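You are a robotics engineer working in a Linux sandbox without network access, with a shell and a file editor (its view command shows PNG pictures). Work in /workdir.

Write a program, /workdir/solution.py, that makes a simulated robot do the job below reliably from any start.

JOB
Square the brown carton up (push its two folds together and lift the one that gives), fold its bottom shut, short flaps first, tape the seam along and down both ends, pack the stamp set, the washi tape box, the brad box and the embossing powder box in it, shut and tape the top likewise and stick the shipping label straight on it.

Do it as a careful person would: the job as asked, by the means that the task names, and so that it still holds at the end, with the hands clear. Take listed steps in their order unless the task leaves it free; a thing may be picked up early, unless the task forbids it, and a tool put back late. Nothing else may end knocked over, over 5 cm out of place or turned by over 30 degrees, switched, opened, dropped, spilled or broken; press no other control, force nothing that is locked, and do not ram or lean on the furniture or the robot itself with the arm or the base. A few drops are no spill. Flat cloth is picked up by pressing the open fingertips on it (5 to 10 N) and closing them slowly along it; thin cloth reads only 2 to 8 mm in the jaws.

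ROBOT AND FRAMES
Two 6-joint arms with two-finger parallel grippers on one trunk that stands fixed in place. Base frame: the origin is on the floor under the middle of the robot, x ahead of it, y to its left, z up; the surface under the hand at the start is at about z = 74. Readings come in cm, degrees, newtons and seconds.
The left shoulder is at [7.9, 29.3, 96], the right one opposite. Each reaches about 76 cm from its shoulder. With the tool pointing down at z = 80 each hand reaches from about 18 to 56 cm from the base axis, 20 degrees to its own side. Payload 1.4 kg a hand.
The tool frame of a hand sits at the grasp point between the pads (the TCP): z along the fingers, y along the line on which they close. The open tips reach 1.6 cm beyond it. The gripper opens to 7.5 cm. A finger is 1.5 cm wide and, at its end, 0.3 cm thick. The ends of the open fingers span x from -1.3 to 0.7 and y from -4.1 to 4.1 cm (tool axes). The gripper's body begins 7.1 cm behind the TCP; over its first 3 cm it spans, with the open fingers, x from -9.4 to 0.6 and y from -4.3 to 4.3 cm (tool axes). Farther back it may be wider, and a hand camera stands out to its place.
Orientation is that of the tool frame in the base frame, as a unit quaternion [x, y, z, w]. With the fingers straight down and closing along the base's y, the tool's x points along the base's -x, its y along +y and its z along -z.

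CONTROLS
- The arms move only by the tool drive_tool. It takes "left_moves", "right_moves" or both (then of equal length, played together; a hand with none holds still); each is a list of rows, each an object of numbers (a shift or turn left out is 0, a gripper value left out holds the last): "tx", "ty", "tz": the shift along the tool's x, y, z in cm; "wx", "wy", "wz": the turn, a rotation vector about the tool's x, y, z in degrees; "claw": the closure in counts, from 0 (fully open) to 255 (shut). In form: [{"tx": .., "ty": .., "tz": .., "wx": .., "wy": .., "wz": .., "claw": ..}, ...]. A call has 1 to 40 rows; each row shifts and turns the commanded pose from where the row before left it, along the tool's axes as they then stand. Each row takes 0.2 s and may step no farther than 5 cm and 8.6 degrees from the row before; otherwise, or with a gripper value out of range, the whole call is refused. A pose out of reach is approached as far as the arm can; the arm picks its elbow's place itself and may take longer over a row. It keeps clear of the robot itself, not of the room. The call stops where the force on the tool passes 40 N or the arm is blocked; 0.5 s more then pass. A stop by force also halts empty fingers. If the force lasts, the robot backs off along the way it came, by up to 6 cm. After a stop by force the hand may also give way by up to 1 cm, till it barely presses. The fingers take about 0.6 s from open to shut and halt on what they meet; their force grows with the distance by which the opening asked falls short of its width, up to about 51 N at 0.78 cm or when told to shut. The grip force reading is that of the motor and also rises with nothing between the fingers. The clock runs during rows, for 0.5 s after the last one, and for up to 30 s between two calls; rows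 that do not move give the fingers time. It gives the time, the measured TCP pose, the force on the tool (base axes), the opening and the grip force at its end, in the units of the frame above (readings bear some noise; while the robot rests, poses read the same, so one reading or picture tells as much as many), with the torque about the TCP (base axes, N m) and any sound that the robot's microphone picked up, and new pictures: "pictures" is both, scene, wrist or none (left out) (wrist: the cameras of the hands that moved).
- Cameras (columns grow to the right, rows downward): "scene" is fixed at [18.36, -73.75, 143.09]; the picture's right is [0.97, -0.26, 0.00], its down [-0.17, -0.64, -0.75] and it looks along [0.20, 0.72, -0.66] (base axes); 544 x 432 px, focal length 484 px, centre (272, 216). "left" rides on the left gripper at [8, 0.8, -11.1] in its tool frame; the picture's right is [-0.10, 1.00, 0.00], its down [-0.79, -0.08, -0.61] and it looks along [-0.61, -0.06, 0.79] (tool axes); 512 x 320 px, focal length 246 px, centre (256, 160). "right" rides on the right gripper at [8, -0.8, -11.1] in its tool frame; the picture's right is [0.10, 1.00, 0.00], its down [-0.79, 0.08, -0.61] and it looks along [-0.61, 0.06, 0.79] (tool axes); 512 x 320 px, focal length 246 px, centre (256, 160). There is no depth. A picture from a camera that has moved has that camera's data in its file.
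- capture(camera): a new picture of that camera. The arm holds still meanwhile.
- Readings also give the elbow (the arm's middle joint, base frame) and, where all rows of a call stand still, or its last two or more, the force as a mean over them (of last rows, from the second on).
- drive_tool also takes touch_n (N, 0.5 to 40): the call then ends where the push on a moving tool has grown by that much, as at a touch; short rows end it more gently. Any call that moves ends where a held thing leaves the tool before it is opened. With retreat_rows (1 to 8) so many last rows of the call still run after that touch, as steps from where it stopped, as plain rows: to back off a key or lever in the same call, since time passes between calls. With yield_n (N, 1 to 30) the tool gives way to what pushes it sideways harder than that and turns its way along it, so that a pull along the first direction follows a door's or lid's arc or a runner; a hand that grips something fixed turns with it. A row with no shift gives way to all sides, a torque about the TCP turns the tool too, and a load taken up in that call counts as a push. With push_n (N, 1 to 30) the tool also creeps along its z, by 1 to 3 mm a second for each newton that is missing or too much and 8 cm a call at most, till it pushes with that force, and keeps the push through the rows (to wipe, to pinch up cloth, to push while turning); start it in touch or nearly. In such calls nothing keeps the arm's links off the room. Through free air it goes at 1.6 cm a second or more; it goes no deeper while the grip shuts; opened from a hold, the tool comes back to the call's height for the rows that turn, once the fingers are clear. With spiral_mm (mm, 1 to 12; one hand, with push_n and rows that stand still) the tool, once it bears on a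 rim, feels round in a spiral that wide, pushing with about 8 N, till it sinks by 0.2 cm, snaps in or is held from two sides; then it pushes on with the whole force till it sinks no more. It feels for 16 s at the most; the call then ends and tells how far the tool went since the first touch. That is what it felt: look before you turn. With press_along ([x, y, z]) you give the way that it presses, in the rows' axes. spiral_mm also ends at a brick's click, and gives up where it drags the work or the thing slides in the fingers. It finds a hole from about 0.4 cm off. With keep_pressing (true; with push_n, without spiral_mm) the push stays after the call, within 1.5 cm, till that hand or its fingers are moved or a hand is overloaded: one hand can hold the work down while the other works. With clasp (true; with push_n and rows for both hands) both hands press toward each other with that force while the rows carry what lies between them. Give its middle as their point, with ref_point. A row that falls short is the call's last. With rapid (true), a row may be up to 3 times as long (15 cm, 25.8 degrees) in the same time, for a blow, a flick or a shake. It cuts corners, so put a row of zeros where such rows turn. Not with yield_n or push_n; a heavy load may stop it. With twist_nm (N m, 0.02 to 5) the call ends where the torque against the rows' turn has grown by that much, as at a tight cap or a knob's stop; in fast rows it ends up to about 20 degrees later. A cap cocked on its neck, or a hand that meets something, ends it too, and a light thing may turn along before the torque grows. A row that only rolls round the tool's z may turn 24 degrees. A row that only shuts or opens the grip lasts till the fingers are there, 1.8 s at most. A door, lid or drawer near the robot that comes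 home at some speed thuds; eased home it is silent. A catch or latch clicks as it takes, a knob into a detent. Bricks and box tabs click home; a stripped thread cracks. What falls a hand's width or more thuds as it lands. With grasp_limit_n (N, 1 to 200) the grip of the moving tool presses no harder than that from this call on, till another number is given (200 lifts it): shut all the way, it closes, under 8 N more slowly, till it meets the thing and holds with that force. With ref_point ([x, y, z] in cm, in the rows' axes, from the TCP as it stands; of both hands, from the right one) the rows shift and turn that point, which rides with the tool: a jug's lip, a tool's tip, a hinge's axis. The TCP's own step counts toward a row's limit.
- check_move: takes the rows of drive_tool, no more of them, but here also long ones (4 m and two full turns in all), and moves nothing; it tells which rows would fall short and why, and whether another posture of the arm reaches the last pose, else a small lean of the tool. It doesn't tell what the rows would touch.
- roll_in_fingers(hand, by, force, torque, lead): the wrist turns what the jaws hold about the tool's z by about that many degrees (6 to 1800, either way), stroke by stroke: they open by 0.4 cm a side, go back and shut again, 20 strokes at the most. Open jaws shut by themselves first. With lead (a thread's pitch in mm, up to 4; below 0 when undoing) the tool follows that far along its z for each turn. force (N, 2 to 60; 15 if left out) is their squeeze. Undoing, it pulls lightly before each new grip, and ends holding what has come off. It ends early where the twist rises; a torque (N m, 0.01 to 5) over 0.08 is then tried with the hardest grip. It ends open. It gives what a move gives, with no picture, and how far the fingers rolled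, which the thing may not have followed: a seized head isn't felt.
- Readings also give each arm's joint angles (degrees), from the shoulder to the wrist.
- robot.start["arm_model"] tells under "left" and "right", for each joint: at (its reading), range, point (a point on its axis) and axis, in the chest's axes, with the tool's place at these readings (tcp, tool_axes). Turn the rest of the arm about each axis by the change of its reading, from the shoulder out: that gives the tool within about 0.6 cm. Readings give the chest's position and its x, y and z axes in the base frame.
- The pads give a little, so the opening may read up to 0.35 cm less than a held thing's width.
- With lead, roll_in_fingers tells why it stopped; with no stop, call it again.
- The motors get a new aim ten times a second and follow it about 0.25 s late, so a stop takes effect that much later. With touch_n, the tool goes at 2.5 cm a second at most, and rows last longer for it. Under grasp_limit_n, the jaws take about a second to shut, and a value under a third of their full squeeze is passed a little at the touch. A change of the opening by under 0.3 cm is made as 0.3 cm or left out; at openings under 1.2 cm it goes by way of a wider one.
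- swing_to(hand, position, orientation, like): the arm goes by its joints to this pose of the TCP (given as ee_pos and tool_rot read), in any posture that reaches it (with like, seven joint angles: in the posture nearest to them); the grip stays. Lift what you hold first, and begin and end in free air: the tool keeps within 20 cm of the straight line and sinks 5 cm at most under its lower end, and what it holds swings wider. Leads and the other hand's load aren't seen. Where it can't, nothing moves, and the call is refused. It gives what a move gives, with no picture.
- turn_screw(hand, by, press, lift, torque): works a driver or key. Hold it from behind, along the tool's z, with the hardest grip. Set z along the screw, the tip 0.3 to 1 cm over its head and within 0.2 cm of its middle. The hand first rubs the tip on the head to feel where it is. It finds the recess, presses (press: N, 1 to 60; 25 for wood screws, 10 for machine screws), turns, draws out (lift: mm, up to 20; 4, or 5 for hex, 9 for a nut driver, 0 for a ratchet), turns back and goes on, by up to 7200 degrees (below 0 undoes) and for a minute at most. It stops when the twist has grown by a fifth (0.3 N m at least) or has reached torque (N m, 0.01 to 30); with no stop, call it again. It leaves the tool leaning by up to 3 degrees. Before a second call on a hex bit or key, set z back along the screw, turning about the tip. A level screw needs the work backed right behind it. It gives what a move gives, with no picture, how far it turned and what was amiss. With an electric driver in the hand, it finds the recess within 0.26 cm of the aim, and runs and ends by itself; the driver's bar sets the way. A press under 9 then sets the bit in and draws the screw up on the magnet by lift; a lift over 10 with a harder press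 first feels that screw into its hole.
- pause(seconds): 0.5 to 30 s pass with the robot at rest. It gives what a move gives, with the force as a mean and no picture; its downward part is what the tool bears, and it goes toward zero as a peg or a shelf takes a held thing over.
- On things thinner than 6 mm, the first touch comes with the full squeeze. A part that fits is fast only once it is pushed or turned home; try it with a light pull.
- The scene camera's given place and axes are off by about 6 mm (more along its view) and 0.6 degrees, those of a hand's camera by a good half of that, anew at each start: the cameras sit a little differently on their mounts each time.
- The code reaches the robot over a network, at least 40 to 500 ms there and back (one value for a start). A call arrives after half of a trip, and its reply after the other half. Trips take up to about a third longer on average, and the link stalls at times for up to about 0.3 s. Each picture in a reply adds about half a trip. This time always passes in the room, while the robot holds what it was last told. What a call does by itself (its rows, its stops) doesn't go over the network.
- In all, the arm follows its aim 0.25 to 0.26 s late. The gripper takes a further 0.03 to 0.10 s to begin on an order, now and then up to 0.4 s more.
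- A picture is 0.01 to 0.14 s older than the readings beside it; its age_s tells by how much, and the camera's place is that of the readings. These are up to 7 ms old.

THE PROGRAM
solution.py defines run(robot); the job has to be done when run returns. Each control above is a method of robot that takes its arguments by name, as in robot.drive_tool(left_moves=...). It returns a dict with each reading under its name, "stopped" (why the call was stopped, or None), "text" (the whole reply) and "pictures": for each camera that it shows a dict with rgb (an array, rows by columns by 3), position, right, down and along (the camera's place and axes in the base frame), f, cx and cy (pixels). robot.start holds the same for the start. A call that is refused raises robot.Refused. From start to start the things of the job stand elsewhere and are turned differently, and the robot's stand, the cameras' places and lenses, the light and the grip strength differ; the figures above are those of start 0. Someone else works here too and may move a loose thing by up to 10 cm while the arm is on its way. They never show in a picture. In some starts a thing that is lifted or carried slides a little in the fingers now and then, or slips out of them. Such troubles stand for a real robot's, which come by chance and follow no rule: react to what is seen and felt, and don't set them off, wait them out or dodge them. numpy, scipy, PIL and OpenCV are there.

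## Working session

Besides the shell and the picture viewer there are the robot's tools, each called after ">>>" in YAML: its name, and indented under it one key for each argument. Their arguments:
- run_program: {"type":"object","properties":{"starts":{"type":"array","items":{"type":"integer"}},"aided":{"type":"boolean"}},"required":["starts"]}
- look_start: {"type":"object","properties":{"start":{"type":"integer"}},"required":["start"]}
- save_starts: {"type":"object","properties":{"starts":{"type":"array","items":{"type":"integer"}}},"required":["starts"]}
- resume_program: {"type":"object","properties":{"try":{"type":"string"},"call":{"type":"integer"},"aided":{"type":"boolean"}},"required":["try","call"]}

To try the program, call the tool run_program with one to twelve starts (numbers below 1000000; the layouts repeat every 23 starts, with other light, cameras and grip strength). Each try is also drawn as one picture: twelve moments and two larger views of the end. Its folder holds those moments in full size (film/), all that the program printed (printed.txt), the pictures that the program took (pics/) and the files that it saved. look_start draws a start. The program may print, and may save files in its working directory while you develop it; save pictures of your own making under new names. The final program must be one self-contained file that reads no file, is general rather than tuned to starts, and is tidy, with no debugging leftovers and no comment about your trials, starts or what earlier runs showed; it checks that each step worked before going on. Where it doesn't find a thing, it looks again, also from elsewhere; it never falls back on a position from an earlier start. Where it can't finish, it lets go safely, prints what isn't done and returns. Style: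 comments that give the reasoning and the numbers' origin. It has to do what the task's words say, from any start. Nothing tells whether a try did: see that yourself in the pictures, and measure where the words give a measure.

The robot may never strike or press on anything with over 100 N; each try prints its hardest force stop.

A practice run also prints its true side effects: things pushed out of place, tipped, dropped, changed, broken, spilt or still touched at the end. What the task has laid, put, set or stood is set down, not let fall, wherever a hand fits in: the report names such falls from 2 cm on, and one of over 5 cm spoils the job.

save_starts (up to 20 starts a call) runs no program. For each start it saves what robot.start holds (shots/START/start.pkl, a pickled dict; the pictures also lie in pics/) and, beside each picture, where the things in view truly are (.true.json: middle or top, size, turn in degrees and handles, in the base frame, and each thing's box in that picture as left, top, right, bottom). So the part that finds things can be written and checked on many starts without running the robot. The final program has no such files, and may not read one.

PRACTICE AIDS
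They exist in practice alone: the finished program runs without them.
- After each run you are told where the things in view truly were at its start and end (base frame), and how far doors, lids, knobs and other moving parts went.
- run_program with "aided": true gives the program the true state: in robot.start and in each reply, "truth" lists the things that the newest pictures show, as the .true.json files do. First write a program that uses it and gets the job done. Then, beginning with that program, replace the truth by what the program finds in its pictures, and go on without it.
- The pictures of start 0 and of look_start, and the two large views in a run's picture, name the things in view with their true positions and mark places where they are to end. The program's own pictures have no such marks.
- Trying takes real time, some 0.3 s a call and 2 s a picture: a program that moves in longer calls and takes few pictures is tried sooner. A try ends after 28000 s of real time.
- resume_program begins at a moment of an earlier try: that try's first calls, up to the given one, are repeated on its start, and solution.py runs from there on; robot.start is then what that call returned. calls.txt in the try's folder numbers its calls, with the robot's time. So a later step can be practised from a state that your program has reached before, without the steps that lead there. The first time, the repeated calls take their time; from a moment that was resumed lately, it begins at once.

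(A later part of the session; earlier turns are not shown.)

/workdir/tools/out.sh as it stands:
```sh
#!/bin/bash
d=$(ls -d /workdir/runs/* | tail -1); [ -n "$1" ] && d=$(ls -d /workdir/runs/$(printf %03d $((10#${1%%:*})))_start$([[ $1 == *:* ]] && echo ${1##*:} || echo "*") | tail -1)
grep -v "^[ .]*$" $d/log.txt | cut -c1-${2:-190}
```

```bash
cd /workdir && cat src/e_bench.py src/i_job.py
```

```text
# --------------------------------------------------------------- the workplace

CAMERA, CAMERA_RAY = V(8, 0, -11.1), unit(V(-0.37, 0, 0.976))  # the ray passes clear of the shut fingers
SPOTS = np.array([(x, y, TABLE + 2) for x in range(22, 72, 4) for y in range(-58, 30, 4)], float)  # the hands' reach
# How far each part of the calibration may be off, from the robot's description.
ARM_SPREAD = V(1, 1.5, 1.5, 4, 2, 2, 1, 1.5, 0.5, 2, 0.5, 0.7, 0.2, 0.2, 0.2, 0.2, 0.2, 0.1)
SCENE_SPREAD = V(0.5, 0.5, 0.5, 0.8, 0.8, 0.8)


def in_view(aim, points):
    """Which points a hand's camera would show, well inside the picture and beside the shut fingers."""
    p, R = aim.pose()
    d = ((points - p) @ R - CAMERA) @ frame(V(-0.61, 0, 0.79), Y)
    u, v = 246 * d[:, :2].T / np.maximum(d[:, 2], 1)
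    return (np.abs(u) < 230) & (-140 < v) & (v < 90) & (np.abs(u) > 48 + 0.8 * v) & (d[:, 2] < 62)


def showing(views, points, count):
    """So many of the views, those that have the most of the points in them."""
    return sorted(views, key=lambda view: -view.sees(view.project(points)).sum())[:count]


class SceneCamera:
    side = "scene"

    def __init__(self):
        self.error = np.zeros(6)


class Bench(Body):
    """The robot together with what it knows of the table and the things on it."""

    def __init__(self, robot):
        super().__init__(robot)
        self.scene, self.things, self.carton = SceneCamera(), make_things(), None
        self.gun, self.label = self.things["tape gun"], self.things["label"]
        self.table = Box((75, 0, TABLE - 5), np.eye(3), (120, 200, 10))
        self.near_edge, self.fixtures = None, []
        self.watched = []  # pictures of the carton taken since it was last touched
        self.doubts = []  # the other shapes in which a step that went wrong may have left it
        self.put_back = None  # how to get rid of what a hand holds
        self.rng = np.random.default_rng(1)
        self.parking = {arm: self.parking_place(arm, robot.start["pictures"]["scene"]["position"]) for arm in self.arms}

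    def obstacles(self, *but):
        solids = [thing for thing in (*self.things.values(), self.carton) if thing and thing.p is not None]
        return [self.table] + self.fixtures + [box for thing in solids if thing not in but for box in thing.boxes()]

    def go(self, aims, claws=None, but=(), pace=1.0):
        """Through free air; an idle other arm that is in the way is parked."""
        try:
            self.travel(aims, self.obstacles(*but), claws, pace)
        except NoWay:
            idle = [arm for arm in self.arms if arm not in aims and not arm.aim.push.any() and not len(arm.cargo)]
            for arm in idle or aims:
                self.travel({arm: self.parking[arm]}, self.obstacles(*but), pace=pace)
            self.travel(aims, self.obstacles(*but), claws, pace)

    def park(self, *arms, claws=None):
        self.go({arm: self.parking[arm] for arm in arms}, claws)

    def parking_place(self, arm, eye):
        """A place beside the table's middle where the arm hides little from the scene camera."""
        rays = np.linspace(eye, SPOTS[SPOTS[:, 1] > -45], 40)

        def hides(aim):
            balls = arm.balls(arm.joints(aim)[0])[-34:]
            return (cdist(rays.reshape(-1, 3), balls[:, :3]) < balls[:, 3] + 1.5).reshape(40, -1).any(0).sum()

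        turns = [Rz(arm.sign * angle) for angle in range(15, 130, 15)]
        return min((Aim(shoulder(arm.sign) + R @ V(23, 0, -2), R @ DOWN) for R in turns), key=hides)

    def look(self, *cameras):
        return [View(self.robot.capture(camera=c.side)["pictures"][c.side], c, self.arms) for c in cameras]

    def viewpoints(self, arm, target, near, far, lean, count, toward=-Z):
        """Reachable free aims from which the hand's camera sees the target, with their joint angles."""
        boxes, found, carton = self.obstacles(), [], self.carton
        aimed_at = [carton] if carton and Box(carton.p, carton.R, (WIDTH, LENGTH, HEIGHT)).distance(target) < 2.5 else []
        blinds = [box for box in self.obstacles(*aimed_at) if box.distance(target) > 2]
        to_ray, other = frame(CAMERA_RAY, X).T, self.other(arm).balls(cargo=NOTHING)
        for _ in range(60 * count):
            ray = unit(toward + lean * np.cross(toward, self.rng.normal(size=3)))
            eye = target - self.rng.uniform(near, far) * ray
            aim = Aim(eye, frame(ray, self.rng.normal(size=3)) @ to_ray, CAMERA)
            if arm.margin(aim) > 8:
                q, line = arm.joints(aim)[0], np.c_[np.linspace(target, eye, 30), np.zeros(30)]
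                if self.room({arm: q}, boxes) > 4.5 and min(clearance(line, blinds) - 1, separation(line, other) - 3) > 0:
                    found.append((aim, q))
                    if len(found) == count:
                        break
        return found

    def peer(self, arm, points, near=30, far=48, toward=-Z, lean=0.4):
        """A picture of as many of the points as can be, from a viewpoint that is quick to reach."""
        choice = self.viewpoints(arm, points.mean(0), near, far, lean, 30, toward)
        if not choice:
            return []
        self.go({arm: max(choice, key=lambda c: 400 * in_view(c[0], points).mean() - norm(c[1] - arm.q))[0]})
        return self.look(arm)

    def scan(self):
        """Pictures that go over the whole table, piece by piece."""
        left = SPOTS
        for _ in range(8):
            choice = [(in_view(aim, left), arm, aim) for spot in self.rng.choice(left, 6) for arm in self.arms
                      if arm.sign * spot[1] > -18 for aim, _ in self.viewpoints(arm, spot, 36, 56, 0.4, 4)]
            if not choice or len(left) < 8:
                return
            seen, arm, aim = max(choice, key=lambda c: c[0].sum())
            self.go({arm: aim})
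            yield self.look(arm)
            self.park(arm)
            left = left[~seen]

    # ------------------------------------------------------------ calibration

    def adjust(self, views, within):
        """Fit both arms, the cameras and the things' places to all the pictures at once."""
        things = list(self.things.values())
        owners = [*self.arms, self.scene]
        sights = [(k, *sight) for k, thing in enumerate(things) for sight in sights_of(thing, views, within)]
        spread = np.r_[ARM_SPREAD, ARM_SPREAD, SCENE_SPREAD]

        def misfits(x):
            errors = dict(zip(owners, np.split(x[:42], [18, 36])))
            eyes = {view: view.pose(errors[view.owner]) for view in views}
            poses = [thing.on_table(y) for thing, y in zip(things, x[42:].reshape(-1, 3))]
            off = [s.misfit(poses[k][0] + points @ poses[k][1].T, eyes[s.view]) for k, s, points in sights]
            return np.concatenate(off + [2 * x[:42] / spread])  # the spokes of a patch err together

        x = np.concatenate([owner.error for owner in owners] + [thing.place() for thing in things])
        x = least_squares(misfits, x, ftol=1e-4, max_nfev=25).x
        for owner, error in zip(owners, np.split(x[:42], [18, 36])):
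            owner.error = error
        for thing, y in zip(things, x[42:].reshape(-1, 3)):
            thing.p, thing.R = thing.on_table(y)
        for view in views:
            view.update()
        for arm in self.arms:
            arm.aim = Aim(*arm.pose(), at=O)
        return {owner: sum(agreement([(s, points)], things[k].p, things[k].R) for k, s, points in sights
                           if s.view.owner is owner) for owner in owners}

    def discover(self, views):
        """A first place for each thing not yet found, from whichever single picture shows it best."""
        for thing in self.things.values():
            if thing.p is None:
                tries = [locate(thing, [view], self.plausible(thing)) for view in views]
                share, x = max(tries, key=lambda t: t[0])
                if share > 0.6 * len(thing.parts):
                    thing.p, thing.R = thing.on_table(x)

    def plausible(self, thing):
        """The test of a spot: within the arms' reach, and not on the gun, whose tape is orange too."""
        def test(spot):
            gun = thing is not self.gun and self.gun.p is not None and self.gun.boxes()
            return 14 < spot[0] < 95 and abs(spot[1]) < 72 and not (gun and clearance(V(*spot, 0)[None], gun) < 2)
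        return test

    def survey(self):
        """Find everything, and learn where the hands truly are: their readings are some cm off."""
        # Until the things are found, the table's far part and a layer on all of it count as taken.
        self.fixtures = [Box((80, 0, 85), np.eye(3), (40, 200, 36)), Box((75, 0, 79), np.eye(3), (120, 200, 6))]
        views = [View(self.robot.start["pictures"][c.side], c, self.arms) for c in (self.scene, *self.arms)]
        self.park(*self.arms, claws=dict.fromkeys(self.arms, 0))
        views += self.look(self.scene)
        for more in itertools.chain([[]], self.scan()):
            views += more
            self.discover(views)
            if all(thing.p is not None for thing in self.things.values()):
                break
        self.park(*self.arms)
        missing = [thing.name for thing in self.things.values() if thing.p is None]
        if missing:
            raise Trouble("cannot see the " + " or the ".join(missing))
        self.adjust(views, 9)
        marks = np.array([thing.p for thing in self.things.values()])
        for arm in self.arms:
            points = [c for c in self.viewpoints(arm, marks[:4].mean(0), 28, 55, 0.55, 200) if in_view(c[0], marks).sum() > 2]
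            if arm is self.right:
                points += self.viewpoints(arm, self.gun.p, 30, 45, 0.4, 6)
            chosen = [(None, arm.q)]
            while len(chosen) < 13:  # postures as unlike as can be, the wrist's roll counting less
                chosen.append(max(points, key=lambda a: min(norm((a[1] - q) * V(1, 1, 1, 1, 1.3, 0.5)) for _, q in chosen)))
            chosen.pop(0)
            while chosen:
                aim, _ = chosen.pop(int(np.argmin([norm(q - arm.q) for _, q in chosen])))
                self.go({arm: aim})
                views += self.look(arm)
            self.park(arm)
        self.adjust(views, 8)
        if min(self.adjust(views, 2.5)[arm] for arm in self.arms) < 15:
            raise Trouble("the hand cameras do not agree on where the things are")
        self.find_near_edge(views)
        self.find_flat_carton(views)
        self.find_leaflet(views)

    def find_flat_carton(self, views):
        """It lies with its bottom flaps toward the robot, somewhere between the arms."""
        flat = Carton(O, Ry(-90), 2).placed((42, -18), 0)
        flat = match_carton(flat, showing(views, flat.balls()[:, :3], 5), 22, 45)[0]
        self.carton, _, share = match_carton(flat, showing(views, flat.balls()[:, :3], 5), 2, 6)
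        if share < 0.25:
            self.carton = flat
            self.watch_carton(*self.arms)

    def find_near_edge(self, views):
        """The table's edge is the strongest line across, short of all that stands on it."""
        nearest = min(box.corners()[:, 0].min() for thing in self.things.values() for box in thing.boxes())
        xs = np.arange(nearest - 12, nearest, 0.2)
        lines = np.array([cut_up(V(x, -40, TABLE), 52 * Y) for x in xs])
        scores = sum(view.along(view.ridges(4), lines)[0].sum(1) for view in showing(views, lines[:, :, 0], 8))
        self.near_edge = xs[np.argmax(scores)] if scores.max() > 30 else nearest - 1

    def find_leaflet(self, views):
        """An A3 sheet leans on a stand behind the carton; if it is not made out, the far part stays taken."""
        foot, across, up = V(62, -18, TABLE), 42 * Y, V(14.6, 0, 26.5)
        a = foot - across / 2
        pieces = np.array(cut_up(a, across) + cut_up(a + up, across) + cut_up(a, up) + cut_up(a + across, up))
        views = showing(views, pieces[:, 0], 6)
        shift, angle, score, count = match_edges(views, [pieces] * len(views), foot, 20, 6)
        self.note("leaflet", foot + shift, angle, score / max(count, 40))
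        self.fixtures = self.fixtures[:1]
        if score > 0.25 * max(count, 40):
            self.fixtures = [Box(foot + shift + Rz(angle) @ (share * up + 10 * X), Rz(angle), (21, 43, 3.4))
                             for share in np.linspace(0.06, 0.95, 8)]

    # ------------------------------------------------------------- looking again

    def update(self, thing, views, radii=(4, 16, 200)):
        """Take the thing's place from the pictures, if they show it."""
        test = self.plausible(thing)
        for radius in radii:
            share, x = locate(thing, views, lambda spot: test(spot) and norm((spot - thing.p)[:2]) < radius + 4)
            if share > 0.55 * len(thing.parts):
                thing.p, thing.R = thing.on_table(x)
                return True
        return False

    def follow_things(self, views):
        """Whatever is no longer where it was may have been moved by some cm."""
        for thing in self.things.values():
            if thing.p is not None and thing is not self.label and not sights_of(thing, views, 1.5):
                if self.update(thing, views, [12]):
                    self.note("followed", thing, thing.place())

    def watch(self, thing, arm):
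        """Look at a thing from near by; if it is not there, look for it all over the table."""
        for views in itertools.chain([self.peer(arm, thing.p[None], 24, 38) + self.look(self.scene)], self.scan()):
            if self.update(thing, views):
                return
        raise Trouble("cannot find the " + thing.name)

    def confirm(self, thing, arm):
        """A last look with the hand that is about to take it, which also cancels that hand's own error."""
        sights = sights_of(thing, self.look(arm), 2)
        x = fit_pose(sights, thing.on_table, thing.place(), V(1, 1, 4))
        self.note("confirm", thing, x - thing.place(), agreement(sights, *thing.on_table(x)))
        if agreement(sights, *thing.on_table(x)) < 0.25:
            raise Trouble("the %s is not where it was" % thing.name)
        thing.p, thing.R = thing.on_table(x)

    def watch_carton(self, *arms, views=()):
        """Look at the carton with the scene camera and these hands, till its place and its flaps are sure."""
        for attempt in range(4):
            if attempt or not views:
                views = sum((self.peer(arm, self.carton.corners(), 30 + 4 * attempt, 48) for arm in arms), [])
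            views = views + self.look(self.scene)
            near = match_carton(self.carton, views, 2, 8)
            wide = max((match_carton(shape, views, 13 + 3 * attempt, 40) for shape in (self.carton, *self.doubts)),
                       key=lambda fit: fit[1])
            carton, _, share = match_shear(wide if wide[1] > 1.15 * near[1] else near, views)
            self.note("watch", carton, share, carton.flaps[0])
            if share > 0.24 - 0.02 * attempt:
                self.carton, self.doubts, self.watched = carton, [], views
                self.follow_things(views)
                return views
        raise Trouble("cannot make out the carton")

    def know_carton(self):
        """The pictures of the carton as it stands now."""
        return self.watched or self.watch_carton(*self.arms)

    def check_carton(self):
        """A last look from the hands' places before they touch it: someone may have moved it."""
        views = self.look(self.scene, *self.arms)
        near, wide = (match_carton(self.carton, views, *span) for span in ((0.9, 3), (11, 24)))
        self.note("check", near[0], near[2], wide[1] / near[1])
        if wide[2] > 0.2 and wide[1] > 1.35 * near[1]:
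            raise Trouble("the carton is not where it was")

    def note(self, *a):
        pass

    # ------------------------------------------------------------------ planning

    def rate(self, arm, aims, boxes, touched=(), width=0):
        """Above 0 if the aims are in reach and clear of the boxes, up to 4 if amply so.

        Only the fingertips may come near the `touched` boxes.
        """
        margin, gap = min(arm.margin(aim) for aim in aims), 2.0
        if margin < 2:
            return margin - 12
        for aim in aims:
            q = arm.joints(aim)[0]
            balls = arm.balls(q, width)
            gap = min(gap, clearance(balls, boxes) - 0.3, clearance(balls[TIP_BALLS:], touched) * 2,
                      clearance(np.vstack([balls, arm.balls(q, width, False)]), STAND) - 0.6)
            if gap < -1:
                break
        return max(gap, -9) + np.clip(12 * gap, 0, min(margin - 2, 12)) / 6

    def apart(self, aims, widths=None):
        """The gap between the arms at these aims, and at the commands for them, which the robot's guard goes by."""
        places = {arm: arm.joints(aim)[0] for arm, aim in aims.items()}
        commands = {arm: arm.command(places[arm], aim) for arm, aim in aims.items()}
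        widths = widths or dict.fromkeys(aims, 0)
        return min(self.room(places, [], widths),
                   separation(*(arm.balls(q, widths[arm], False, NOTHING) for arm, q in commands.items())))

    def seize(self, arm, thing, aim, opening, width):
        """Grip a thing that is so wide; aim(place) is where the hand goes for it."""
        self.go({arm: backed(aim(thing.place()), 10)}, {arm: opening})
        self.confirm(thing, arm)
        self.move({arm: backed(aim(thing.place()), 3)})
        self.settle(arm)
        self.move({arm: aim(thing.place())}, step=1)
        self.settle(arm)
        self.grip({arm: 0})
        self.note("seize", thing, arm.width, arm.point() - arm.aim.p)
        if not width - 0.7 < arm.width < width + 0.5:
            self.let_go(arm, opening)
            raise Trouble("missed the " + thing.name)

    def let_go(self, arm, opening):
        arm.load, arm.cargo, self.put_back = None, NOTHING, None
        self.grip({arm: opening})
        self.move({arm: backed(arm.aim, 6)})

    def cramped(self, arm):
        return min(clearance(arm.balls(), self.obstacles()), self.room({arm: arm.q}, [])) < 2.5

    def back_off(self, arm):
        """Draw the hand out into free air, by the way that has the most room."""
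        def rate(aim):
            rating = self.rate(arm, [aim], self.obstacles(), (), arm.width)
            return min(rating, self.room({arm: arm.joints(aim)[0]}, [])) if rating > -9 else rating

        for _ in range(3):
            if not self.cramped(arm):
                return
            p, R = arm.pose()
            ways = [back * R[:, 2] + up * Z for back, up in ((-5, 3), (-5, 0), (0, 5), (-2, 2), (-2, 0))]
            ways += [up * Z + 4 * side for up in (2, 0) for side in (arm.sign * Y, X, -X)]
            with contextlib.suppress(Stopped):
                self.move({arm: max((Aim(p + way, R, O) for way in ways), key=rate)}, step=1.2)

    def recover(self):
        """After a step went wrong: hands clear and empty, and nothing about the carton taken for granted."""
        self.watched = []
        for arm in self.arms:
            with contextlib.suppress(Stopped):
                self.move({arm: Aim(*arm.pose(), O)})
        for arm in self.arms:
            self.back_off(arm)
            if arm.adrift:
                self.realign(arm)
        if self.put_back:
            self.put_back()
        self.park(*self.arms)


def backed(aim, by):
    """The aim drawn back along the fingers."""
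    return aim.moved(-by * aim.R[:, 2])


@contextlib.contextmanager
def as_if_holding(arm, load, cargo):
    before, (arm.load, arm.cargo) = (arm.load, arm.cargo), (load, cargo)
    yield
    arm.load, arm.cargo = before


def best(options, rate, enough=3.6):
    """The first option that rates well enough, else the best one; with its rating."""
    found = (None, -math.inf)
    for option in options:
        rating = rate(option)
        if rating > found[1]:
            found = (option, rating)
        if rating >= enough:
            break
    return found


# --------------------------------------------------------------------- the job


class Job(PackWork):
    def rate_flaps(self, carton):
        rating = self.rate_deep(carton)
        for plan in (self.plan_shorts, self.plan_longs):
            rating = min(rating, plan(carton)[1]) if rating > 0 else rating
        return rating

    def measure_flaps(self):
        """The angles of the upper flaps: the long ones, and the short ones unless those hide them."""
        views, flaps = self.know_carton(), self.carton.flaps[0]
        for k in (0, 2, 1, 3):
            if k % 2 == 0 or flaps[::2].max() < 30:
                flaps[k] = flap_angle(self.carton, views, k)
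        self.note("flaps", flaps)
        return flaps[::2], flaps[1::2]

    def shut(self, deepest):
        """Fold the upper end's flaps, the short ones first. Unless these rest at 83 degrees, the long ones jam on them."""
        self.bring(self.rate_flaps, (15, 25, 5), V(41, -14))
        longs, shorts = self.measure_flaps()
        if longs.max() < 30:
            if shorts.min() < 35:
                self.fold_pair(self.plan_shorts(self.carton))
                if self.measure_flaps()[1].min() < 30:
                    raise Trouble("a short flap has not been folded")
            self.bend_shorts(deepest, 20)
            if self.measure_flaps()[1].min() < 72:
                raise Trouble("a short flap springs back too far")
        self.fold_pair(self.plan_longs(self.carton))
        if self.measure_flaps()[0].min() < 30:
            raise Trouble("a long flap has not been folded")

    def turn_over(self):
        """Name the other end the one in hand; upend() then brings it up."""
        self.carton.R = self.carton.R @ Ry(180)
        self.carton.flaps = self.carton.flaps[::-1, [2, 1, 0, 3]]

    def open_wide(self):
        self.bring(lambda carton: min(self.rate_packing(carton), self.plan_shorts(carton, 40)[1]), (15, 5, 25), V(40, -20))
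        self.spread_shorts()
        if self.measure_flaps()[1].max() > -12:
            raise Trouble("the short flaps do not stay spread")

    def retry(self, step, times=4):
        """Run a step, which begins by seeing how things stand, again if it goes wrong."""
        last = None
        for attempt in range(times):
            try:
                if last:
                    self.recover()
                if isinstance(last, NoRoom):
                    self.make_room()
                return step()
            except Trouble as trouble:
                if attempt == times - 1:
                    raise
                print("Trying again:", trouble)
                last = trouble

    def steps(self):
        # At the top the short flaps cannot be bent as deep: the boxes lie under them.
        return [("seen", self.survey), ("staged", self.stage_gun), ("square", self.square_up), ("up", self.upend),
                ("shut1", lambda: self.shut(155)), ("taped1", self.tape), ("flip", self.turn_over), ("over", self.upend),
                ("spread", self.open_wide), *[(name[:5], functools.partial(self.pack, self.things[name])) for name in GOODS],
                ("closed", self.close_up), ("shut2", lambda: self.shut(142)), ("taped2", self.tape), ("restored", self.restore_gun),
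                ("labelled", self.stick_label)]
```

```bash
cd /workdir && cat src/b_arm.py
```

```text
# ---------------------------------------------------------------------- arms

TIP = V(-0.3, 0, 1.6)  # the middle of the shut fingertips, in tool axes
STIFFNESS = V(80, 80, 80, 10, 10, 10)  # N m per radian: joint deflection against the force read
FLEX = V(0, 0.08, 0.05, 0.75, 1, 1)  # degrees per N m that the readings miss: pictures against readings
FRICTION = V(0.22, 0.55, 0.5, 0.4, 0.5, 0.4)  # degrees by which each joint rests short of its aim
MOST_AHEAD = 10.2  # cm; a tool that stands about 12 cm off its command counts as blocked
# The finger's outline as the hand cameras show it: z, the x of its slanted edge, its thickness.
FINGER = ((1.6, -1.3, 0.3), (0, -1.9, 0.5), (-1.5, -3.0, 0.9), (-3, -4.5, 1.5), (-4.3, -6.7, 2.1),
          (-5.3, -9.4, 2.3), (-6.7, -9.4, 2.3))


# The robot's own stand: its platform, its post and the two arm bases.
STAND = [Box((-4, 0, 80), np.eye(3), (40, 88, 12)), Box((-3, 0, 125), np.eye(3), (14, 14, 80)),
         Box((6, 30, 91), np.eye(3), (13, 12, 12)), Box((6, -30, 91), np.eye(3), (13, 12, 12))]


@functools.lru_cache(maxsize=None)
def hand_shape(width):
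    """The hand as balls (x, y, z, radius) in tool axes: fingers, rail, motor, camera."""
    balls = []
    for z, back, thick in FINGER:
        for x in np.linspace(0.6, back, 2 + int(-back / 1.6)):
            balls += [(x, s * (width / 2 + y), z, 0) for s in (1, -1) for y in (0, thick)]
    balls += [(x, y, -8, 0.9) for x in (-8.5, -6.5, -4.4, -2.3, -0.3) for y in (-3.4, -1.2, 1.2, 3.4)]
    balls += [(-TIP_OFF, 0, z, 3.1) for z in (-10.5, -13, -15.5, -18)]
    balls += [(x, 0, -11.7, 0.9) for x in (0.5, 2.5, 4.5, 6.5)] + [(8.8, 0, -11.9, 2.2)]
    return np.array(balls)


NOTHING = np.zeros((0, 4))
TIP_BALLS = 28  # the first so many of them are the last 3 cm of the fingers


def clearance(balls, boxes):
    if not len(boxes):
        return 99.0
    R, centre, size = (np.array([getattr(box, k) for box in boxes]) for k in ("R", "centre", "size"))
    d = np.abs((balls[:, :3] - centre[:, None]) @ R) - size[:, None] / 2
    outside = np.maximum(d, 0)
    deepest = np.maximum(np.maximum(d[..., 0], d[..., 1]), d[..., 2])
    return (np.sqrt(np.einsum("ijk,ijk->ij", outside, outside)) + np.minimum(deepest, 0) - balls[:, 3]).min()


def separation(a, b):
    return (cdist(a[:, :3], b[:, :3]) - a[:, 3:] - b[:, 3]).min()


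class Aim:
    """What a hand is to do: bring its point `at` to p, with axes R, and exert `push` there."""

    def __init__(self, p, R, at=TIP, push=O):
        self.p, self.R, self.at, self.push = np.asarray(p, float), R, at, push

    def pose(self):
        return self.p - self.R @ self.at, self.R

    def moved(self, shift=O, push=O):
        return Aim(self.p + shift, self.R, self.at, push)

    def toward(self, other, share):
        p = self.p + self.R @ (other.at - self.at)
        R = self.R @ turn(share * rotvec(self.R.T @ other.R))
        return Aim(p + share * (other.p - p), R, other.at, self.push + share * (other.push - self.push))


class Arm:
    """One arm: its calibration, its readings, and the command that it holds."""

    def __init__(self, side, reading):
        self.side, self.sign = side, 1 if side == "left" else -1
        self.error = np.zeros(18)  # joint zeros, base turn and shift, camera turn and shift
        self.load = None  # (weight, centre of mass in tool axes) of what it carries
        self.cargo = NOTHING  # the same thing as balls in tool axes
        self.aim = Aim(O, DOWN)
        self.read(reading)
        self.rest()

    def read(self, reading):
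        self.reading = np.array(reading[self.side + "_joint angles"])[[0, 1, 3, 4, 5, 6]]
        self.width = reading[self.side + "_grip_width"]
        self.q = self.reading + FLEX * sum(self.torques(self.reading, self.aim))

    def rest(self):
        """Take the present place as the command, as the robot does after a stop."""
        self.sent, self.lead, self.adrift = self.reading.copy(), np.zeros(6), False
        self.aim = Aim(*self.pose(), at=O)

    def torques(self, q, aim):
        """The joint torques from the arm's own weight, and from the load and the aim's push."""
        points, axes, p, R = chain(self.sign, q + self.error[:6])

        def torque(place, force):
            return np.cross(axes, (place - points) / 100) @ force

        links = torque((points[2] + 2.5 * points[3]) / 3.5, -14 * Z) * (np.arange(6) < 3)
        outside = torque(p + R @ aim.at, -aim.push)
        if self.load:
            outside += torque(p + R @ self.load[1], -self.load[0] * Z)
        return links + torque(p + R @ V(-3.5, 0, -12), -8 * Z), outside

    def command(self, q, aim):
        """The motors bear the arm's own weight, but yield to anything more."""
        own, outside = self.torques(q, aim)
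        ahead = -FLEX * (own + outside) - np.degrees(outside / STIFFNESS)
        if aim.push.any():
            ahead *= min(1, MOST_AHEAD / norm(forward(self.sign, q + ahead)[0] - forward(self.sign, q)[0]))
        return q + ahead

    def to_world(self, p, R=None, error=None):
        error = self.error if error is None else error
        B, s = turn(error[6:9]), shoulder(self.sign)
        p = s + (p - s) @ B.T + error[9:12]
        return p if R is None else (p, B @ R)

    def pose(self, q=None, error=None):
        """Where the tool truly is at these joint readings."""
        error = self.error if error is None else error
        return self.to_world(*forward(self.sign, (self.q if q is None else q) + error[:6]), error)

    def point(self):
        """Where the aim's point has got to."""
        p, R = self.pose()
        return p + R @ self.aim.at

    def joints(self, aim):
        """The joint angles at which the tool is at the aim, and how many cm of reach are left."""
        B, s = turn(self.error[6:9]), shoulder(self.sign)
        p, R = aim.pose()
        q, spare = inverse(self.sign, s + B.T @ (p - s - self.error[9:12]), B.T @ R)
        return q - self.error[:6], spare

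    def margin(self, aim):
        """Degrees left to the nearest joint limit; a cm of reach counts as 8 of them."""
        q, spare = self.joints(aim)
        both = np.array([q, self.command(q, aim) if self.load or aim.push.any() else q])
        return min((both - Q_LOW).min(), (Q_HIGH - both).min(), 8 * (spare - 0.4), 2 * (both[:, 2].min() - 25))

    def push(self):
        """The force that the aim's point exerts, from how far the joints are held off their command."""
        points, axes, p, R = chain(self.sign, self.q + self.error[:6])
        torque = np.radians(self.sent - self.lead - self.reading) * STIFFNESS + self.torques(self.q, self.aim.moved())[1]
        weight = 1 / (FRICTION * STIFFNESS)
        J = np.cross(axes, (p + R @ self.aim.at - points) / 100)
        return np.linalg.lstsq(J * weight[:, None], torque * weight, rcond=None)[0]

    def balls(self, q=None, width=None, true=True, cargo=None):
        """The hand, its cargo and the links as balls, where they truly are or where they are read."""
        q = (self.q if q is None else q) + true * self.error[:6]
        points, axes, p, R = chain(self.sign, q)
        hand = np.vstack([hand_shape(round(self.width if width is None else width, 1)),
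                          self.cargo if cargo is None else cargo])
        # The forearm runs above the elbow's axis; the sizes are those that check_move keeps clear.
        share, along = np.linspace(0, 1, 7)[:, None], Rz(-self.sign * q[0]) @ Ry(q[1] + q[2] - 90)
        elbow = points[2] + FORE_UP * along[:, 2]
        links = np.vstack([elbow + 3 * along[:, 0], points[1] + share[3:] * (points[2] - points[1]),
                           elbow + share * (points[3] - elbow), (points[3] + points[4]) / 2,
                           points[4] + np.outer((5, 7.5), self.sign * axes[4])])
        centres = np.vstack([p + hand[:, :3] @ R.T, links])
        return np.c_[self.to_world(centres) if true else centres, np.r_[hand[:, 3], 8.3, [4.1] * 11, [3.7] * 3]]


class Body:
    """Both arms, moved through drive_tool."""

    ROW = (4.0, 7.2)  # cm and degrees a row in free air, inside drive_tool's limits

    def __init__(self, robot):
        self.robot, self.heard = robot, []
        self.left, self.right = self.arms = [Arm(side, robot.start) for side in SIDES]

    def other(self, arm):
        return self.right if arm is self.left else self.left

    def read(self, reply):
        for arm in self.arms:
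            arm.read(reply)
        for line in reply["text"].splitlines():
            if line.startswith("heard:"):
                self.heard += [sound.strip() for sound in line[len("heard:"):].split(",")]

    def pause(self, seconds):
        self.read(self.robot.pause(seconds=seconds))

    def send(self, commands, claws=None, **options):
        """Play lists of joint commands, leading each joint by its friction."""
        poses = {}
        for arm, qs in commands.items():
            poses[arm] = [forward(arm.sign, arm.sent)]
            for q in np.clip(qs, Q_LOW + 1, Q_HIGH - 1):
                arm.lead = np.clip(arm.lead + q - (arm.sent - arm.lead), -FRICTION, FRICTION)
                arm.sent = q + arm.lead
                poses[arm].append(forward(arm.sign, arm.sent))
        self.play(poses, claws, **options)

    def play(self, poses, claws=None, **options):
        rows = {arm: [] for arm in poses}
        for k in range(1, len(next(iter(poses.values())))):
            steps = {arm: (P[k - 1][1].T @ (P[k][0] - P[k - 1][0]), rotvec(P[k - 1][1].T @ P[k][1]))
                     for arm, P in poses.items()}
            n = max(math.ceil(max(norm(t) / 4.95, norm(w) / 8.55, 0.5)) for t, w in steps.values())
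            for arm, (t, w) in steps.items():
                for i in range(n):
                    step = [*turn(-w * i / n) @ t / n, *w / n]
                    rows[arm].append(dict(zip(("tx", "ty", "tz", "wx", "wy", "wz"), map(float, step))))
        for arm, width in (claws or {}).items():
            rows[arm][0]["claw"] = round(255 * (1 - min(max(width, 0), 7.5) / 7.5))
        for k in range(0, len(next(iter(rows.values()))), 40):
            reply = self.robot.drive_tool(**{a.side + "_moves": r[k:k + 40] for a, r in rows.items()}, **options)
            self.read(reply)
            short = re.search(r"row (\d+):[^)]*short by", reply["text"])
            if reply["stopped"] or short:
                for arm in rows:
                    arm.rest()
                    if not reply["stopped"]:  # only a stop resets the command; else it stays about at that row
                        p, R = poses[arm][0]
                        for row in rows[arm][:k + int(short[1])]:
                            step = V(*row.values())
                            p, R = p + R @ step[:3], R @ turn(step[3:6])
                        arm.sent, arm.adrift = inverse(arm.sign, p, R)[0], True
                raise Stopped(reply["stopped"] or "a pose is out of reach")

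    def realign(self, arm):
        """Rows count from the command, so once that is in doubt it is given anew as a whole pose."""
        p, R = forward(arm.sign, arm.sent)
        with contextlib.suppress(self.robot.Refused):
            self.read(self.robot.swing_to(hand=arm.side, position=p.tolist(),
                                          orientation=Rotation.from_matrix(R).as_quat().tolist()))
            arm.adrift = False

    def move(self, paths, step=2.0, swing=6.0, claws=None, **options):
        """Straight from aim to aim, at so many cm and degrees a row; paths maps arms to aims."""
        paths = {arm: p if isinstance(p, list) else [p] for arm, p in paths.items()}
        commands = {arm: [] for arm in paths}
        for k in range(len(next(iter(paths.values())))):
            n = 1
            for arm, path in paths.items():
                a, b = arm.aim.toward(path[k], 0), path[k]
                n = max(n, norm(b.p - a.p) / step, norm(rotvec(a.R.T @ b.R)) / swing, norm(b.push - a.push) / 1.5)
            n = math.ceil(n)
            for arm, path in paths.items():
                aims = [arm.aim.toward(path[k], (i + 1) / n) for i in range(n)]
                commands[arm] += [arm.command(arm.joints(a)[0], a) for a in aims]
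                arm.aim = path[k]
        self.send(commands, claws, **options)

    def room(self, qs, boxes, widths=None):
        """The least gap between the arms in qs, at those readings, and the boxes, the stand and each other.

        The robot guards itself by its readings, while real contact goes by the true places: both count.
        """
        shapes = [{arm: arm.balls(qs.get(arm), (widths or {}).get(arm), true) for arm in self.arms}
                  for true in (True, False)]
        return min(*(separation(*both.values()) for both in shapes),
                   *(clearance(shapes[0][arm], boxes) for arm in qs),
                   *(clearance(both[arm], STAND) for both in shapes for arm in qs))

    def way(self, start, goal, boxes, widths):
        """Joint waypoints for the arms in goal, round the boxes: a road map, checked as it is used."""
        arms, rng = list(goal), np.random.default_rng(0)
        levers = np.tile(V(45, 45, 40, 28, 22, 16), len(arms)) * np.pi / 180  # cm a degree, at the most

        def split(q):
            return dict(zip(arms, q.reshape(-1, 6)))

        def room(q):
            return self.room(split(q), boxes, widths)

        def free(a, b):
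            n = math.ceil(norm((b - a) * levers) / 2.5) + 1
            return all(room(a + (b - a) * k) > need for k in rng.permutation(np.arange(1, n)) / n)

        nodes = [np.concatenate([qs[arm] for arm in arms]) for qs in (start, goal)]
        need = min(2.5, room(nodes[0]) - 0.4, room(nodes[1]) - 0.4)
        if free(*nodes):
            return [goal]
        if len(arms) > 1:
            return None
        checked = {}
        for spread in (10, 18, 28, 40):
            for _ in range(60):
                q = nodes[0] + (nodes[1] - nodes[0]) * np.clip(rng.uniform(-0.4, 1.4), 0, 1)
                q = np.clip(q + spread * rng.normal(size=6), Q_LOW + 12, Q_HIGH - 12)
                if q[2] > 35 and abs(q[0]) < 95 and room(q) > 3:
                    nodes.append(q)
            cost = cdist(nodes * levers, nodes * levers) + 8
            for (i, j), ok in checked.items():
                cost[i, j] = cost[j, i] = cost[i, j] * ok
            for _ in range(80):
                before = dijkstra(cost, indices=1, return_predecessors=True)[1]
                route = [0]
                while route[-1] >= 0 and route[-1] != 1:
                    route.append(before[route[-1]])
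                if route[-1] < 0:
                    break
                for i, j in zip(route, route[1:]):
                    if (i, j) not in checked:
                        checked[i, j] = free(nodes[i], nodes[j])
                    if not checked[i, j]:
                        cost[i, j] = cost[j, i] = 0
                        break
                else:
                    return [split(nodes[i]) for i in route[1:]]
        return None

    def travel(self, aims, boxes, claws=None, pace=1.0):
        """Through free air to the aims: both arms at once where the way is straight, else in turn."""
        start = {arm: arm.q for arm in aims}
        goal = {arm: np.clip(arm.joints(aim)[0], Q_LOW + 1, Q_HIGH - 1) for arm, aim in aims.items()}
        widths = {arm: max(arm.width, width) for arm, width in (claws or {}).items()}
        waypoints = self.way(start, goal, boxes, widths)
        if waypoints is None:
            if len(aims) == 1:
                raise NoWay("no free way for the %s arm" % next(iter(aims)).side)
            for arm in sorted(aims, key=lambda a: -self.room({a: goal[a]}, [])):
                self.travel({arm: aims[arm]}, boxes, {a: w for a, w in (claws or {}).items() if a is arm}, pace)
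            return
        commands = {arm: [] for arm in aims}
        for a, b in zip([start] + waypoints, waypoints):
            n = 0
            for arm in aims:
                P = [forward(arm.sign, a[arm] + (b[arm] - a[arm]) * k / 12) for k in range(13)]
                n = max(n, *(max(norm(p - o) / self.ROW[0], norm(rotvec(Q.T @ R)) / self.ROW[1])
                             for (o, Q), (p, R) in zip(P, P[1:])))
            n = math.ceil(12 * n / pace + 0.01)
            for arm in aims:  # one row of rest at each waypoint keeps the arm from cutting the corner
                commands[arm] += [arm.command(a[arm] + (b[arm] - a[arm]) * min(1, (k + 1) / n), aims[arm])
                                  for k in range(n + 1)]
        for arm, aim in aims.items():
            arm.aim = aim
        self.send(commands, claws)

    def grip(self, claws, **options):
        self.play({arm: [forward(arm.sign, arm.sent)] * 2 for arm in claws}, claws, **options)

    def settle(self, *arms, within=0.2):
        """Work off what friction has left between the aims and the readings, in free air."""
        for _ in range(3):
            poses = {}
            for arm in arms:
                if norm(arm.point() - arm.aim.p) > within:
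                    q = arm.joints(arm.aim)[0]
                    miss, before = q - arm.q, forward(arm.sign, arm.sent)
                    back = (miss * arm.lead < 0) & (np.abs(miss) > 0.2)
                    arm.lead = np.clip(np.where(back, np.sign(miss) * FRICTION, arm.lead + miss), -2.5, 2.5)
                    arm.sent = arm.command(q, arm.aim) + arm.lead
                    poses[arm] = [before, forward(arm.sign, arm.sent)]
            if not poses:
                return
            self.play(poses)
```

```bash
cd /workdir && tools/out.sh 99:5 220; echo; tools/out.sh 99:3 220; ls runs/099_start5; cat src/dev.py
```

```text
   real 121 s cpu 29 MARK seen 53 t 98.3
   real 18 s cpu 1 MARK staged 68 t 141.7
#73 watch C(43.2,-27.7,-0.0 s2) 0.45 [0.0 0.0 0.0 0.0] true(42.5,-27.8,74.6,-0.0) s2 b:0/-0/0/0 t:0/-0/0/0
#89 watch C(39.7,-28.0,-4.0 s2) 0.45 [0.0 0.0 0.0 0.0] true(41.0,-27.8,74.6,8.6) s2 b:0/-0/0/0 t:0/-0/0/0
#105 watch C(39.2,-27.8,-1.5 s2) 0.4 [0.0 0.0 0.0 0.0] true(40.6,-27.8,74.6,10.8) s2 b:0/-0/0/0 t:0/-0/0/0
#119 watch C(39.1,-27.8,-1.5 s2) 0.42 [0.0 0.0 0.0 0.0] true(40.6,-27.8,74.6,10.8) s2 b:0/-0/0/0 t:0/-0/0/0
#134 watch C(39.0,-27.9,-2.2 s2) 0.38 [0.0 0.0 0.0 0.0] true(40.5,-27.8,74.6,11.1) s2 b:0/-0/0/0 t:0/-0/0/0
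#150 watch C(39.1,-28.0,-2.7 s2) 0.43 [0.0 0.0 0.0 0.0] true(40.6,-27.8,74.6,10.5) s2 b:0/-0/0/0 t:0/-0/0/0
#165 watch C(39.0,-27.8,-3.0 s2) 0.41 [0.0 0.0 0.0 0.0] true(40.6,-27.8,74.6,10.5) s2 b:0/-0/0/0 t:0/-0/0/0
Trying again: the carton does not stay square
#184 watch C(39.1,-27.9,-3.5 s2) 0.47 [0.0 0.0 0.0 0.0] true(40.6,-27.8,74.6,10.5) s2 b:0/-0/0/0 t:0/-0/0/0
#201 watch C(39.1,-27.8,-2.5 s2) 0.47 [0.0 0.0 0.0 0.0] true(40.6,-27.8,74.6,10.5) s2 b:0/-0/0/0 t:0/-0/0/0
#217 watch C(38.9,-28.0,-3.6 s2) 0.43 [0.0 0.0 0.0 0.0] true(40.6,-27.8,74.6,10.8) s2 b:0/-0/0/0 t:0/-0/0/0
#233 watch C(39.1,-27.7,-2.7 s2) 0.36 [0.0 0.0 0.0 0.0] true(40.6,-27.8,74.6,10.8) s2 b:0/-0/0/0 t:0/-0/0/0
#248 watch C(39.1,-27.9,-2.7 s2) 0.42 [0.0 0.0 0.0 0.0] true(40.6,-27.9,74.6,10.9) s2 b:0/-0/0/0 t:0/-0/0/0
#262 watch C(38.8,-27.8,-2.9 s2) 0.45 [0.0 0.0 0.0 0.0] true(40.5,-27.9,74.6,11.1) s2 b:0/-0/0/0 t:0/-0/0/0
#278 watch C(38.8,-27.9,-3.1 s2) 0.4 [0.0 0.0 0.0 0.0] true(40.6,-27.9,74.6,10.9) s2 b:0/-0/0/0 t:0/-0/0/0
Trying again: the carton does not stay square
#297 watch C(38.9,-28.0,-3.0 s2) 0.4 [0.0 0.0 0.0 0.0] true(40.5,-27.9,74.6,11.1) s2 b:0/-0/0/0 t:0/-0/0/0
#313 watch C(39.0,-27.9,-2.8 s2) 0.4 [0.0 0.0 0.0 0.0] true(40.5,-27.8,74.6,11.4) s2 b:0/-0/0/0 t:0/-0/0/0
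#328 watch C(38.9,-28.0,-3.1 s2) 0.36 [0.0 0.0 0.0 0.0] true(40.5,-27.8,74.6,11.4) s2 b:0/-0/0/0 t:0/-0/0/0
#344 watch C(38.9,-28.1,-3.2 s2) 0.36 [0.0 0.0 0.0 0.0] true(40.5,-27.8,74.6,11.4) s2 b:0/-0/0/0 t:0/-0/0/0
#360 watch C(38.9,-28.0,-2.9 s2) 0.36 [0.0 0.0 0.0 0.0] true(40.5,-27.8,74.6,11.6) s2 b:0/-0/0/0 t:0/-0/0/0
#375 watch C(38.8,-27.8,-3.0 s2) 0.39 [0.0 0.0 0.0 0.0] true(40.5,-27.8,74.6,11.6) s2 b:0/-0/0/0 t:0/-0/0/0
#390 watch C(38.8,-27.9,-3.6 s2) 0.35 [0.0 0.0 0.0 0.0] true(40.5,-27.8,74.6,11.6) s2 b:0/-0/0/0 t:0/-0/0/0
Traceback (most recent call last):
  File "solution.py", line 2592, in run
    main(b)
    ~~~~^^^
  File "solution.py", line 2644, in main
    steps(b,'square')
    ~~~~~^^^^^^^^^^^^
  File "solution.py", line 2640, in steps
    t=time.time(); c=time.process_time(); b.retry(step,TIMES); b.done+=1; print('   real %.0f s cpu %.0f'%(time.time()-t,time.process_time()-c),end=' '); b.robot.mark(name,b)
                                          ~~~~~~~^^^^^^^^^^^^
  File "solution.py", line 2500, in retry
    return step()
  File "solution.py", line 1462, in square_up
    raise Trouble("the carton does not stay square")
<run_path>.Trouble: the carton does not stay square

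   real 122 s cpu 29 MARK seen 53 t 89.8
   real 18 s cpu 1 MARK staged 67 t 131.8
#72 watch C(32.0,-15.2,27.2 s2) 0.38 [0.0 0.0 0.0 0.0] 
Trying again: no room at the carton's folds
#78 pull brad  [44.5 -3.2 -103.9] ([5.2 3.0 0.0] left (25 0 -90)) 2.0 
#89 watch C(32.1,-15.2,27.6 s2) 0.45 [0.0 0.0 0.0 0.0] true(32.5,-15.2,74.6,27.6) s2 b:0/-0/0/0 t:0/-0/0/0
#102 watch C(32.7,-16.1,2.6 s2) 0.39 [0.0 0.0 0.0 0.0] true(34.8,-15.1,74.6,14.3) s2 b:0/-0/0/0 t:0/-0/0/0
#109 touch [0.0 -0.6 0.0] [-0.2 -0.1 0.1] [-0.0 -0.0 -0.4] [0.0 -0.7 0.3] 
#110 touch [0.0 -0.7 -0.1] [0.0 -0.8 0.4] 34.1 
#111 lift [0.1 -0.0 -0.0] [-0.1 0.1 0.0] true(33.2,-16.5,74.6,3.1) s2 b:0/0/0/0 t:0/-0/0/0
   >>#112 ["right hand out of reach, approached as far as the arm can: row 5 (row 5: the arm would meet the robot's body; short by 0.4 cm and 1.0 degrees)"]
Trying again: a pose is out of reach
#124 watch C(32.5,-16.6,2.8 s2) 0.4 [0.0 0.0 0.0 0.0] true(33.2,-16.5,74.6,3.1) s2 b:0/0/0/0 t:0/-0/0/0
#131 touch [-0.3 -0.8 -0.0] [-0.1 -0.1 0.1] [-0.0 -0.0 -0.4] [0.0 -1.0 0.2] 
#132 touch [0.0 -0.8 -0.1] [0.0 -1.0 0.3] 34.2 
#133 lift [-0.3 -0.1 0.0] [-0.1 0.1 -0.0] true(33.3,-17.2,74.6,3.4) s2 b:0/0/0/0 t:0/-0/0/0
   >>#134 ["right hand out of reach, approached as far as the arm can: row 5 (row 5: the arm would meet the robot's body; short by 0.8 cm and 2.0 degrees)"]
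, line 1461, in square_up
    self.square()
    ~~~~~~~~~~~^^
  File "solution.py", line 1499, in square
    self.move({arm: aim(arm, shear, push, 0, 0, 7) for arm, push in zip(self.arms, pushes)}, step=0.4)
    ~~~~~~~~~^^^^^^^^^^^^^^^^^^^^^^^^^^^^^^^^^^^^^^^^^^^^^^^^^^^^^^^^^^^^^^^^^^^^^^^^^^^^^^^^^^^^^^^^^
  File "solution.py", line 408, in move
    self.send(commands, claws, **options)
    ~~~~~~~~~^^^^^^^^^^^^^^^^^^^^^^^^^^^^
  File "solution.py", line 357, in send
    self.play(poses, claws, **options)
    ~~~~~~~~~^^^^^^^^^^^^^^^^^^^^^^^^^
  File "solution.py", line 384, in play
    raise Stopped(reply["stopped"] or "a pose is out of reach")
<run_path>.Stopped: a pose is out of reach
calls.txt
film
film.png
log.pkl
log.txt
marks.pkl
pics
printed.txt
solution.py

# ------------------------------------------------------------------ dev only
import pickle, base64, zlib, traceback, time
np.set_printoptions(precision=2, suppress=True, linewidth=200)
RESUME = None
import builtins
LOG = open('log.txt', 'w', buffering=1)
def print(*a, **k): builtins.print(*a, file=LOG, **k)
CAL = None

def enc(o, memo):
    if isinstance(o, Spy): return ('__spy__',)
    if isinstance(o, functools.partial): return ('__partial__', enc(o.func, memo), enc(o.args, memo))
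    if type(o).__name__ == 'method': return ('__method__', enc(o.__self__, memo), o.__name__)
    if isinstance(o, (list, tuple)) and not hasattr(o, '_fields'): return type(o)(enc(x, memo) for x in o)
    if isinstance(o, dict): return ('__dict__', [(enc(k, memo), enc(v, memo)) for k, v in o.items()])
    if type(o).__name__ in globals() and globals()[type(o).__name__] is type(o) and hasattr(o, '__dict__'):
        if id(o) in memo: return ('__ref__', id(o))
        memo[id(o)] = 1
        return ('__obj__', id(o), type(o).__name__, enc({k: v for k, v in o.__dict__.items() if not k.startswith('_')}, memo))
    return o

def dec(o, memo, spy):
    if isinstance(o, tuple) and len(o) and isinstance(o[0], str):
        if o[0] == '__spy__': return spy
        if o[0] == '__partial__': return functools.partial(dec(o[1], memo, spy), *dec(o[2], memo, spy))
        if o[0] == '__method__': return getattr(dec(o[1], memo, spy), o[2])
        if o[0] == '__dict__': return {dec(k, memo, spy): dec(v, memo, spy) for k, v in o[1]}
        if o[0] == '__ref__': return memo[o[1]]
        if o[0] == '__obj__':
            memo[o[1]] = x = object.__new__(globals()[o[2]]); x.__dict__.update(dec(o[3], memo, spy)); return x
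    if isinstance(o, (list, tuple)): return type(o)(dec(x, memo, spy) for x in o)
    if isinstance(o, dict): return {k: dec(v, memo, spy) for k, v in o.items()}
    return o

class Spy:
    def __init__(s, robot):
        s.r = robot; s.start = robot.start; s.Refused = robot.Refused; s.n = 0; s.truth = {}; s.marks = {}; s.log = []; s.last = {}
        s.take(robot.start, 'start')
    def take(s, r, tag):
        if 'left_ee_pos' in r: s.last = {k: v for k, v in r.items() if k not in ('pictures', 'truth', 'text')}
        for t in r.get('truth') or []: s.truth[t['name']] = t
        if r.get('pictures'):
            pics = {k: dict(v, rgb=cv2.imencode('.png', v['rgb'])[1]) for k, v in r['pictures'].items()}
            s.log.append(dict(n=s.n, tag=tag, pictures=pics, truth=r.get('truth'), last=s.last))
        if r.get('stopped') or 'short' in r.get('text', '') or 'sound' in r.get('text', '') or 'heard' in r.get('text', ''):
            print('   >>#%d' % s.n, [l[:230] for l in r['text'].split('\n') if not l.startswith(('left_', 'right_', 'chest', 'time_s', 'right joints', 'left joints', 'pictures', 'stops so'))])
        return r
    def __getattr__(s, name):
        f = getattr(s.r, name)
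        def call(**k):
            r = f(**k); s.n += 1
            return s.take(r, k.get('camera', name))
        return call
    def mark(s, name, state):
        s.marks[name] = zlib.compress(pickle.dumps(dict(n=s.n, truth=s.truth, last=s.last, state=enc(state, {}))))
        print('MARK', name, s.n, 't', s.last.get('time_s'))
    def resume(s):
        d = pickle.loads(zlib.decompress(base64.b64decode(RESUME))); s.n, s.truth, s.last = d['n'], d['truth'], d['last']
        return dec(d['state'], {}, s)
    def save(s):
        pickle.dump(s.marks, open('marks.pkl', 'wb')); pickle.dump(s.log, open('log.pkl', 'wb'))

def tell(b, *arms, tag=''):
    for a in arms or b.arms:
        print('#%d' % b.robot.n, tag, a.side[0], 'aim', np.round(a.aim.p, 1), 'err', a.point() - a.aim.p, np.round(rotvec(a.pose()[1] @ a.aim.R.T), 1), 'push', np.round(a.push(), 1), 'w', a.width, 'q', np.round(a.q).astype(int))

def snap(b, *cams):
    for c in cams: b.robot.capture(camera=c)

def angles(b, *cams):
    snap(b, *cams); T = b.robot.truth
    print('#%d   ang' % b.robot.n, ' '.join(f"{''.join(w[0] for w in n.split()[2:])}={t['now']:.0f}" for n, t in sorted(T.items()) if 'now' in t and not n.endswith(('back wall', 'left wall'))), [v for k, v in T.get('brown carton', {}).items() if k in ('centre', 'yaw', 'tilt')])

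def run(robot):
    spy = Spy(robot); b = None
    try:
        b = spy.resume() if RESUME else begin(spy)
        main(b)
    except Exception:
        print(traceback.format_exc()[-700:]); builtins.print('FAILED', b.done, traceback.format_exc()[-90:])
        for c in ('scene', 'left', 'right'): robot.capture(camera=c)
    finally:
        pass
        spy.save()
```

```bash
cd /workdir && sed -n 1,200p runs/099_start5/calls.txt | sed -n 68,110p | cut -c1-150; cat tools/pics.py | head -40; python tools/pics.py 99:5 3 1 73-89
```

```text
68 142.3 s capture
69 149.2 s drive_tool
70 149.3 s capture
71 152.6 s drive_tool
72 152.7 s capture
73 153.1 s capture
74 160.6 s drive_tool
75 160.8 s capture
76 161.2 s capture
77 161.5 s capture
78 165.8 s drive_tool
79 166.8 s drive_tool
80 167.7 s drive_tool
81 168.6 s drive_tool
82 170.5 s drive_tool
83 173.5 s drive_tool
84 175.0 s drive_tool
85 177.6 s drive_tool
86 177.8 s capture
87 179.9 s drive_tool
88 180.1 s capture
89 180.4 s capture
90 187.1 s drive_tool
91 187.3 s capture
92 187.6 s capture
93 188.0 s capture
94 192.1 s drive_tool
95 193.0 s drive_tool
96 194.0 s drive_tool
97 194.9 s drive_tool
98 196.8 s drive_tool
99 199.1 s drive_tool
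100 200.7 s drive_tool
101 203.7 s drive_tool
102 203.9 s capture
103 205.8 s drive_tool
104 206.0 s capture
105 206.3 s capture
106 213.4 s drive_tool
107 213.6 s capture
108 213.9 s capture
109 214.2 s capture
110 218.4 s drive_tool
# pics.py run cols scale call[:cam] ...   (pictures by call number from log.pkl)
import sys,glob,pickle,cv2,numpy as np
r=sys.argv[1].split(':'); L=pickle.load(open(glob.glob(f'/workdir/runs/{int(r[0]):03d}_start'+(r[1] if len(r)>1 else '*')+'/log.pkl')[0],'rb'))
cols=int(sys.argv[2]); s=float(sys.argv[3]); ims=[]
if len(sys.argv)==4: print(' '.join('%d%s'%(e['n'],k[0]) for e in L for k in e['pictures'])); sys.exit()
for a in sys.argv[4:]:
    n,*c=a.split(':'); lo,hi=(n.split('-')*2)[:2]
    for e in L:
        for k,p in e['pictures'].items():
            if int(lo)<=e['n']<=int(hi) and (not c or k[0] in c[0]):
                i=cv2.imdecode(p['rgb'],1)[...,::-1]; i=cv2.resize(i,None,fx=s,fy=s,interpolation=cv2.INTER_CUBIC if s>1 else cv2.INTER_AREA).copy()
                cv2.putText(i,'%d %s'%(e['n'],k),(3,12),0,.42,(0,255,255),1); ims.append(i)
h=max(i.shape[0] for i in ims); w=max(i.shape[1] for i in ims); M=np.zeros(((len(ims)+cols-1)//cols*h,cols*w,3),'u1')
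for k,i in enumerate(ims): r,c=divmod(k,cols); M[r*h:r*h+i.shape[0],c*w:c*w+i.shape[1]]=i
cv2.imwrite('/workdir/v/a.png',M)
```

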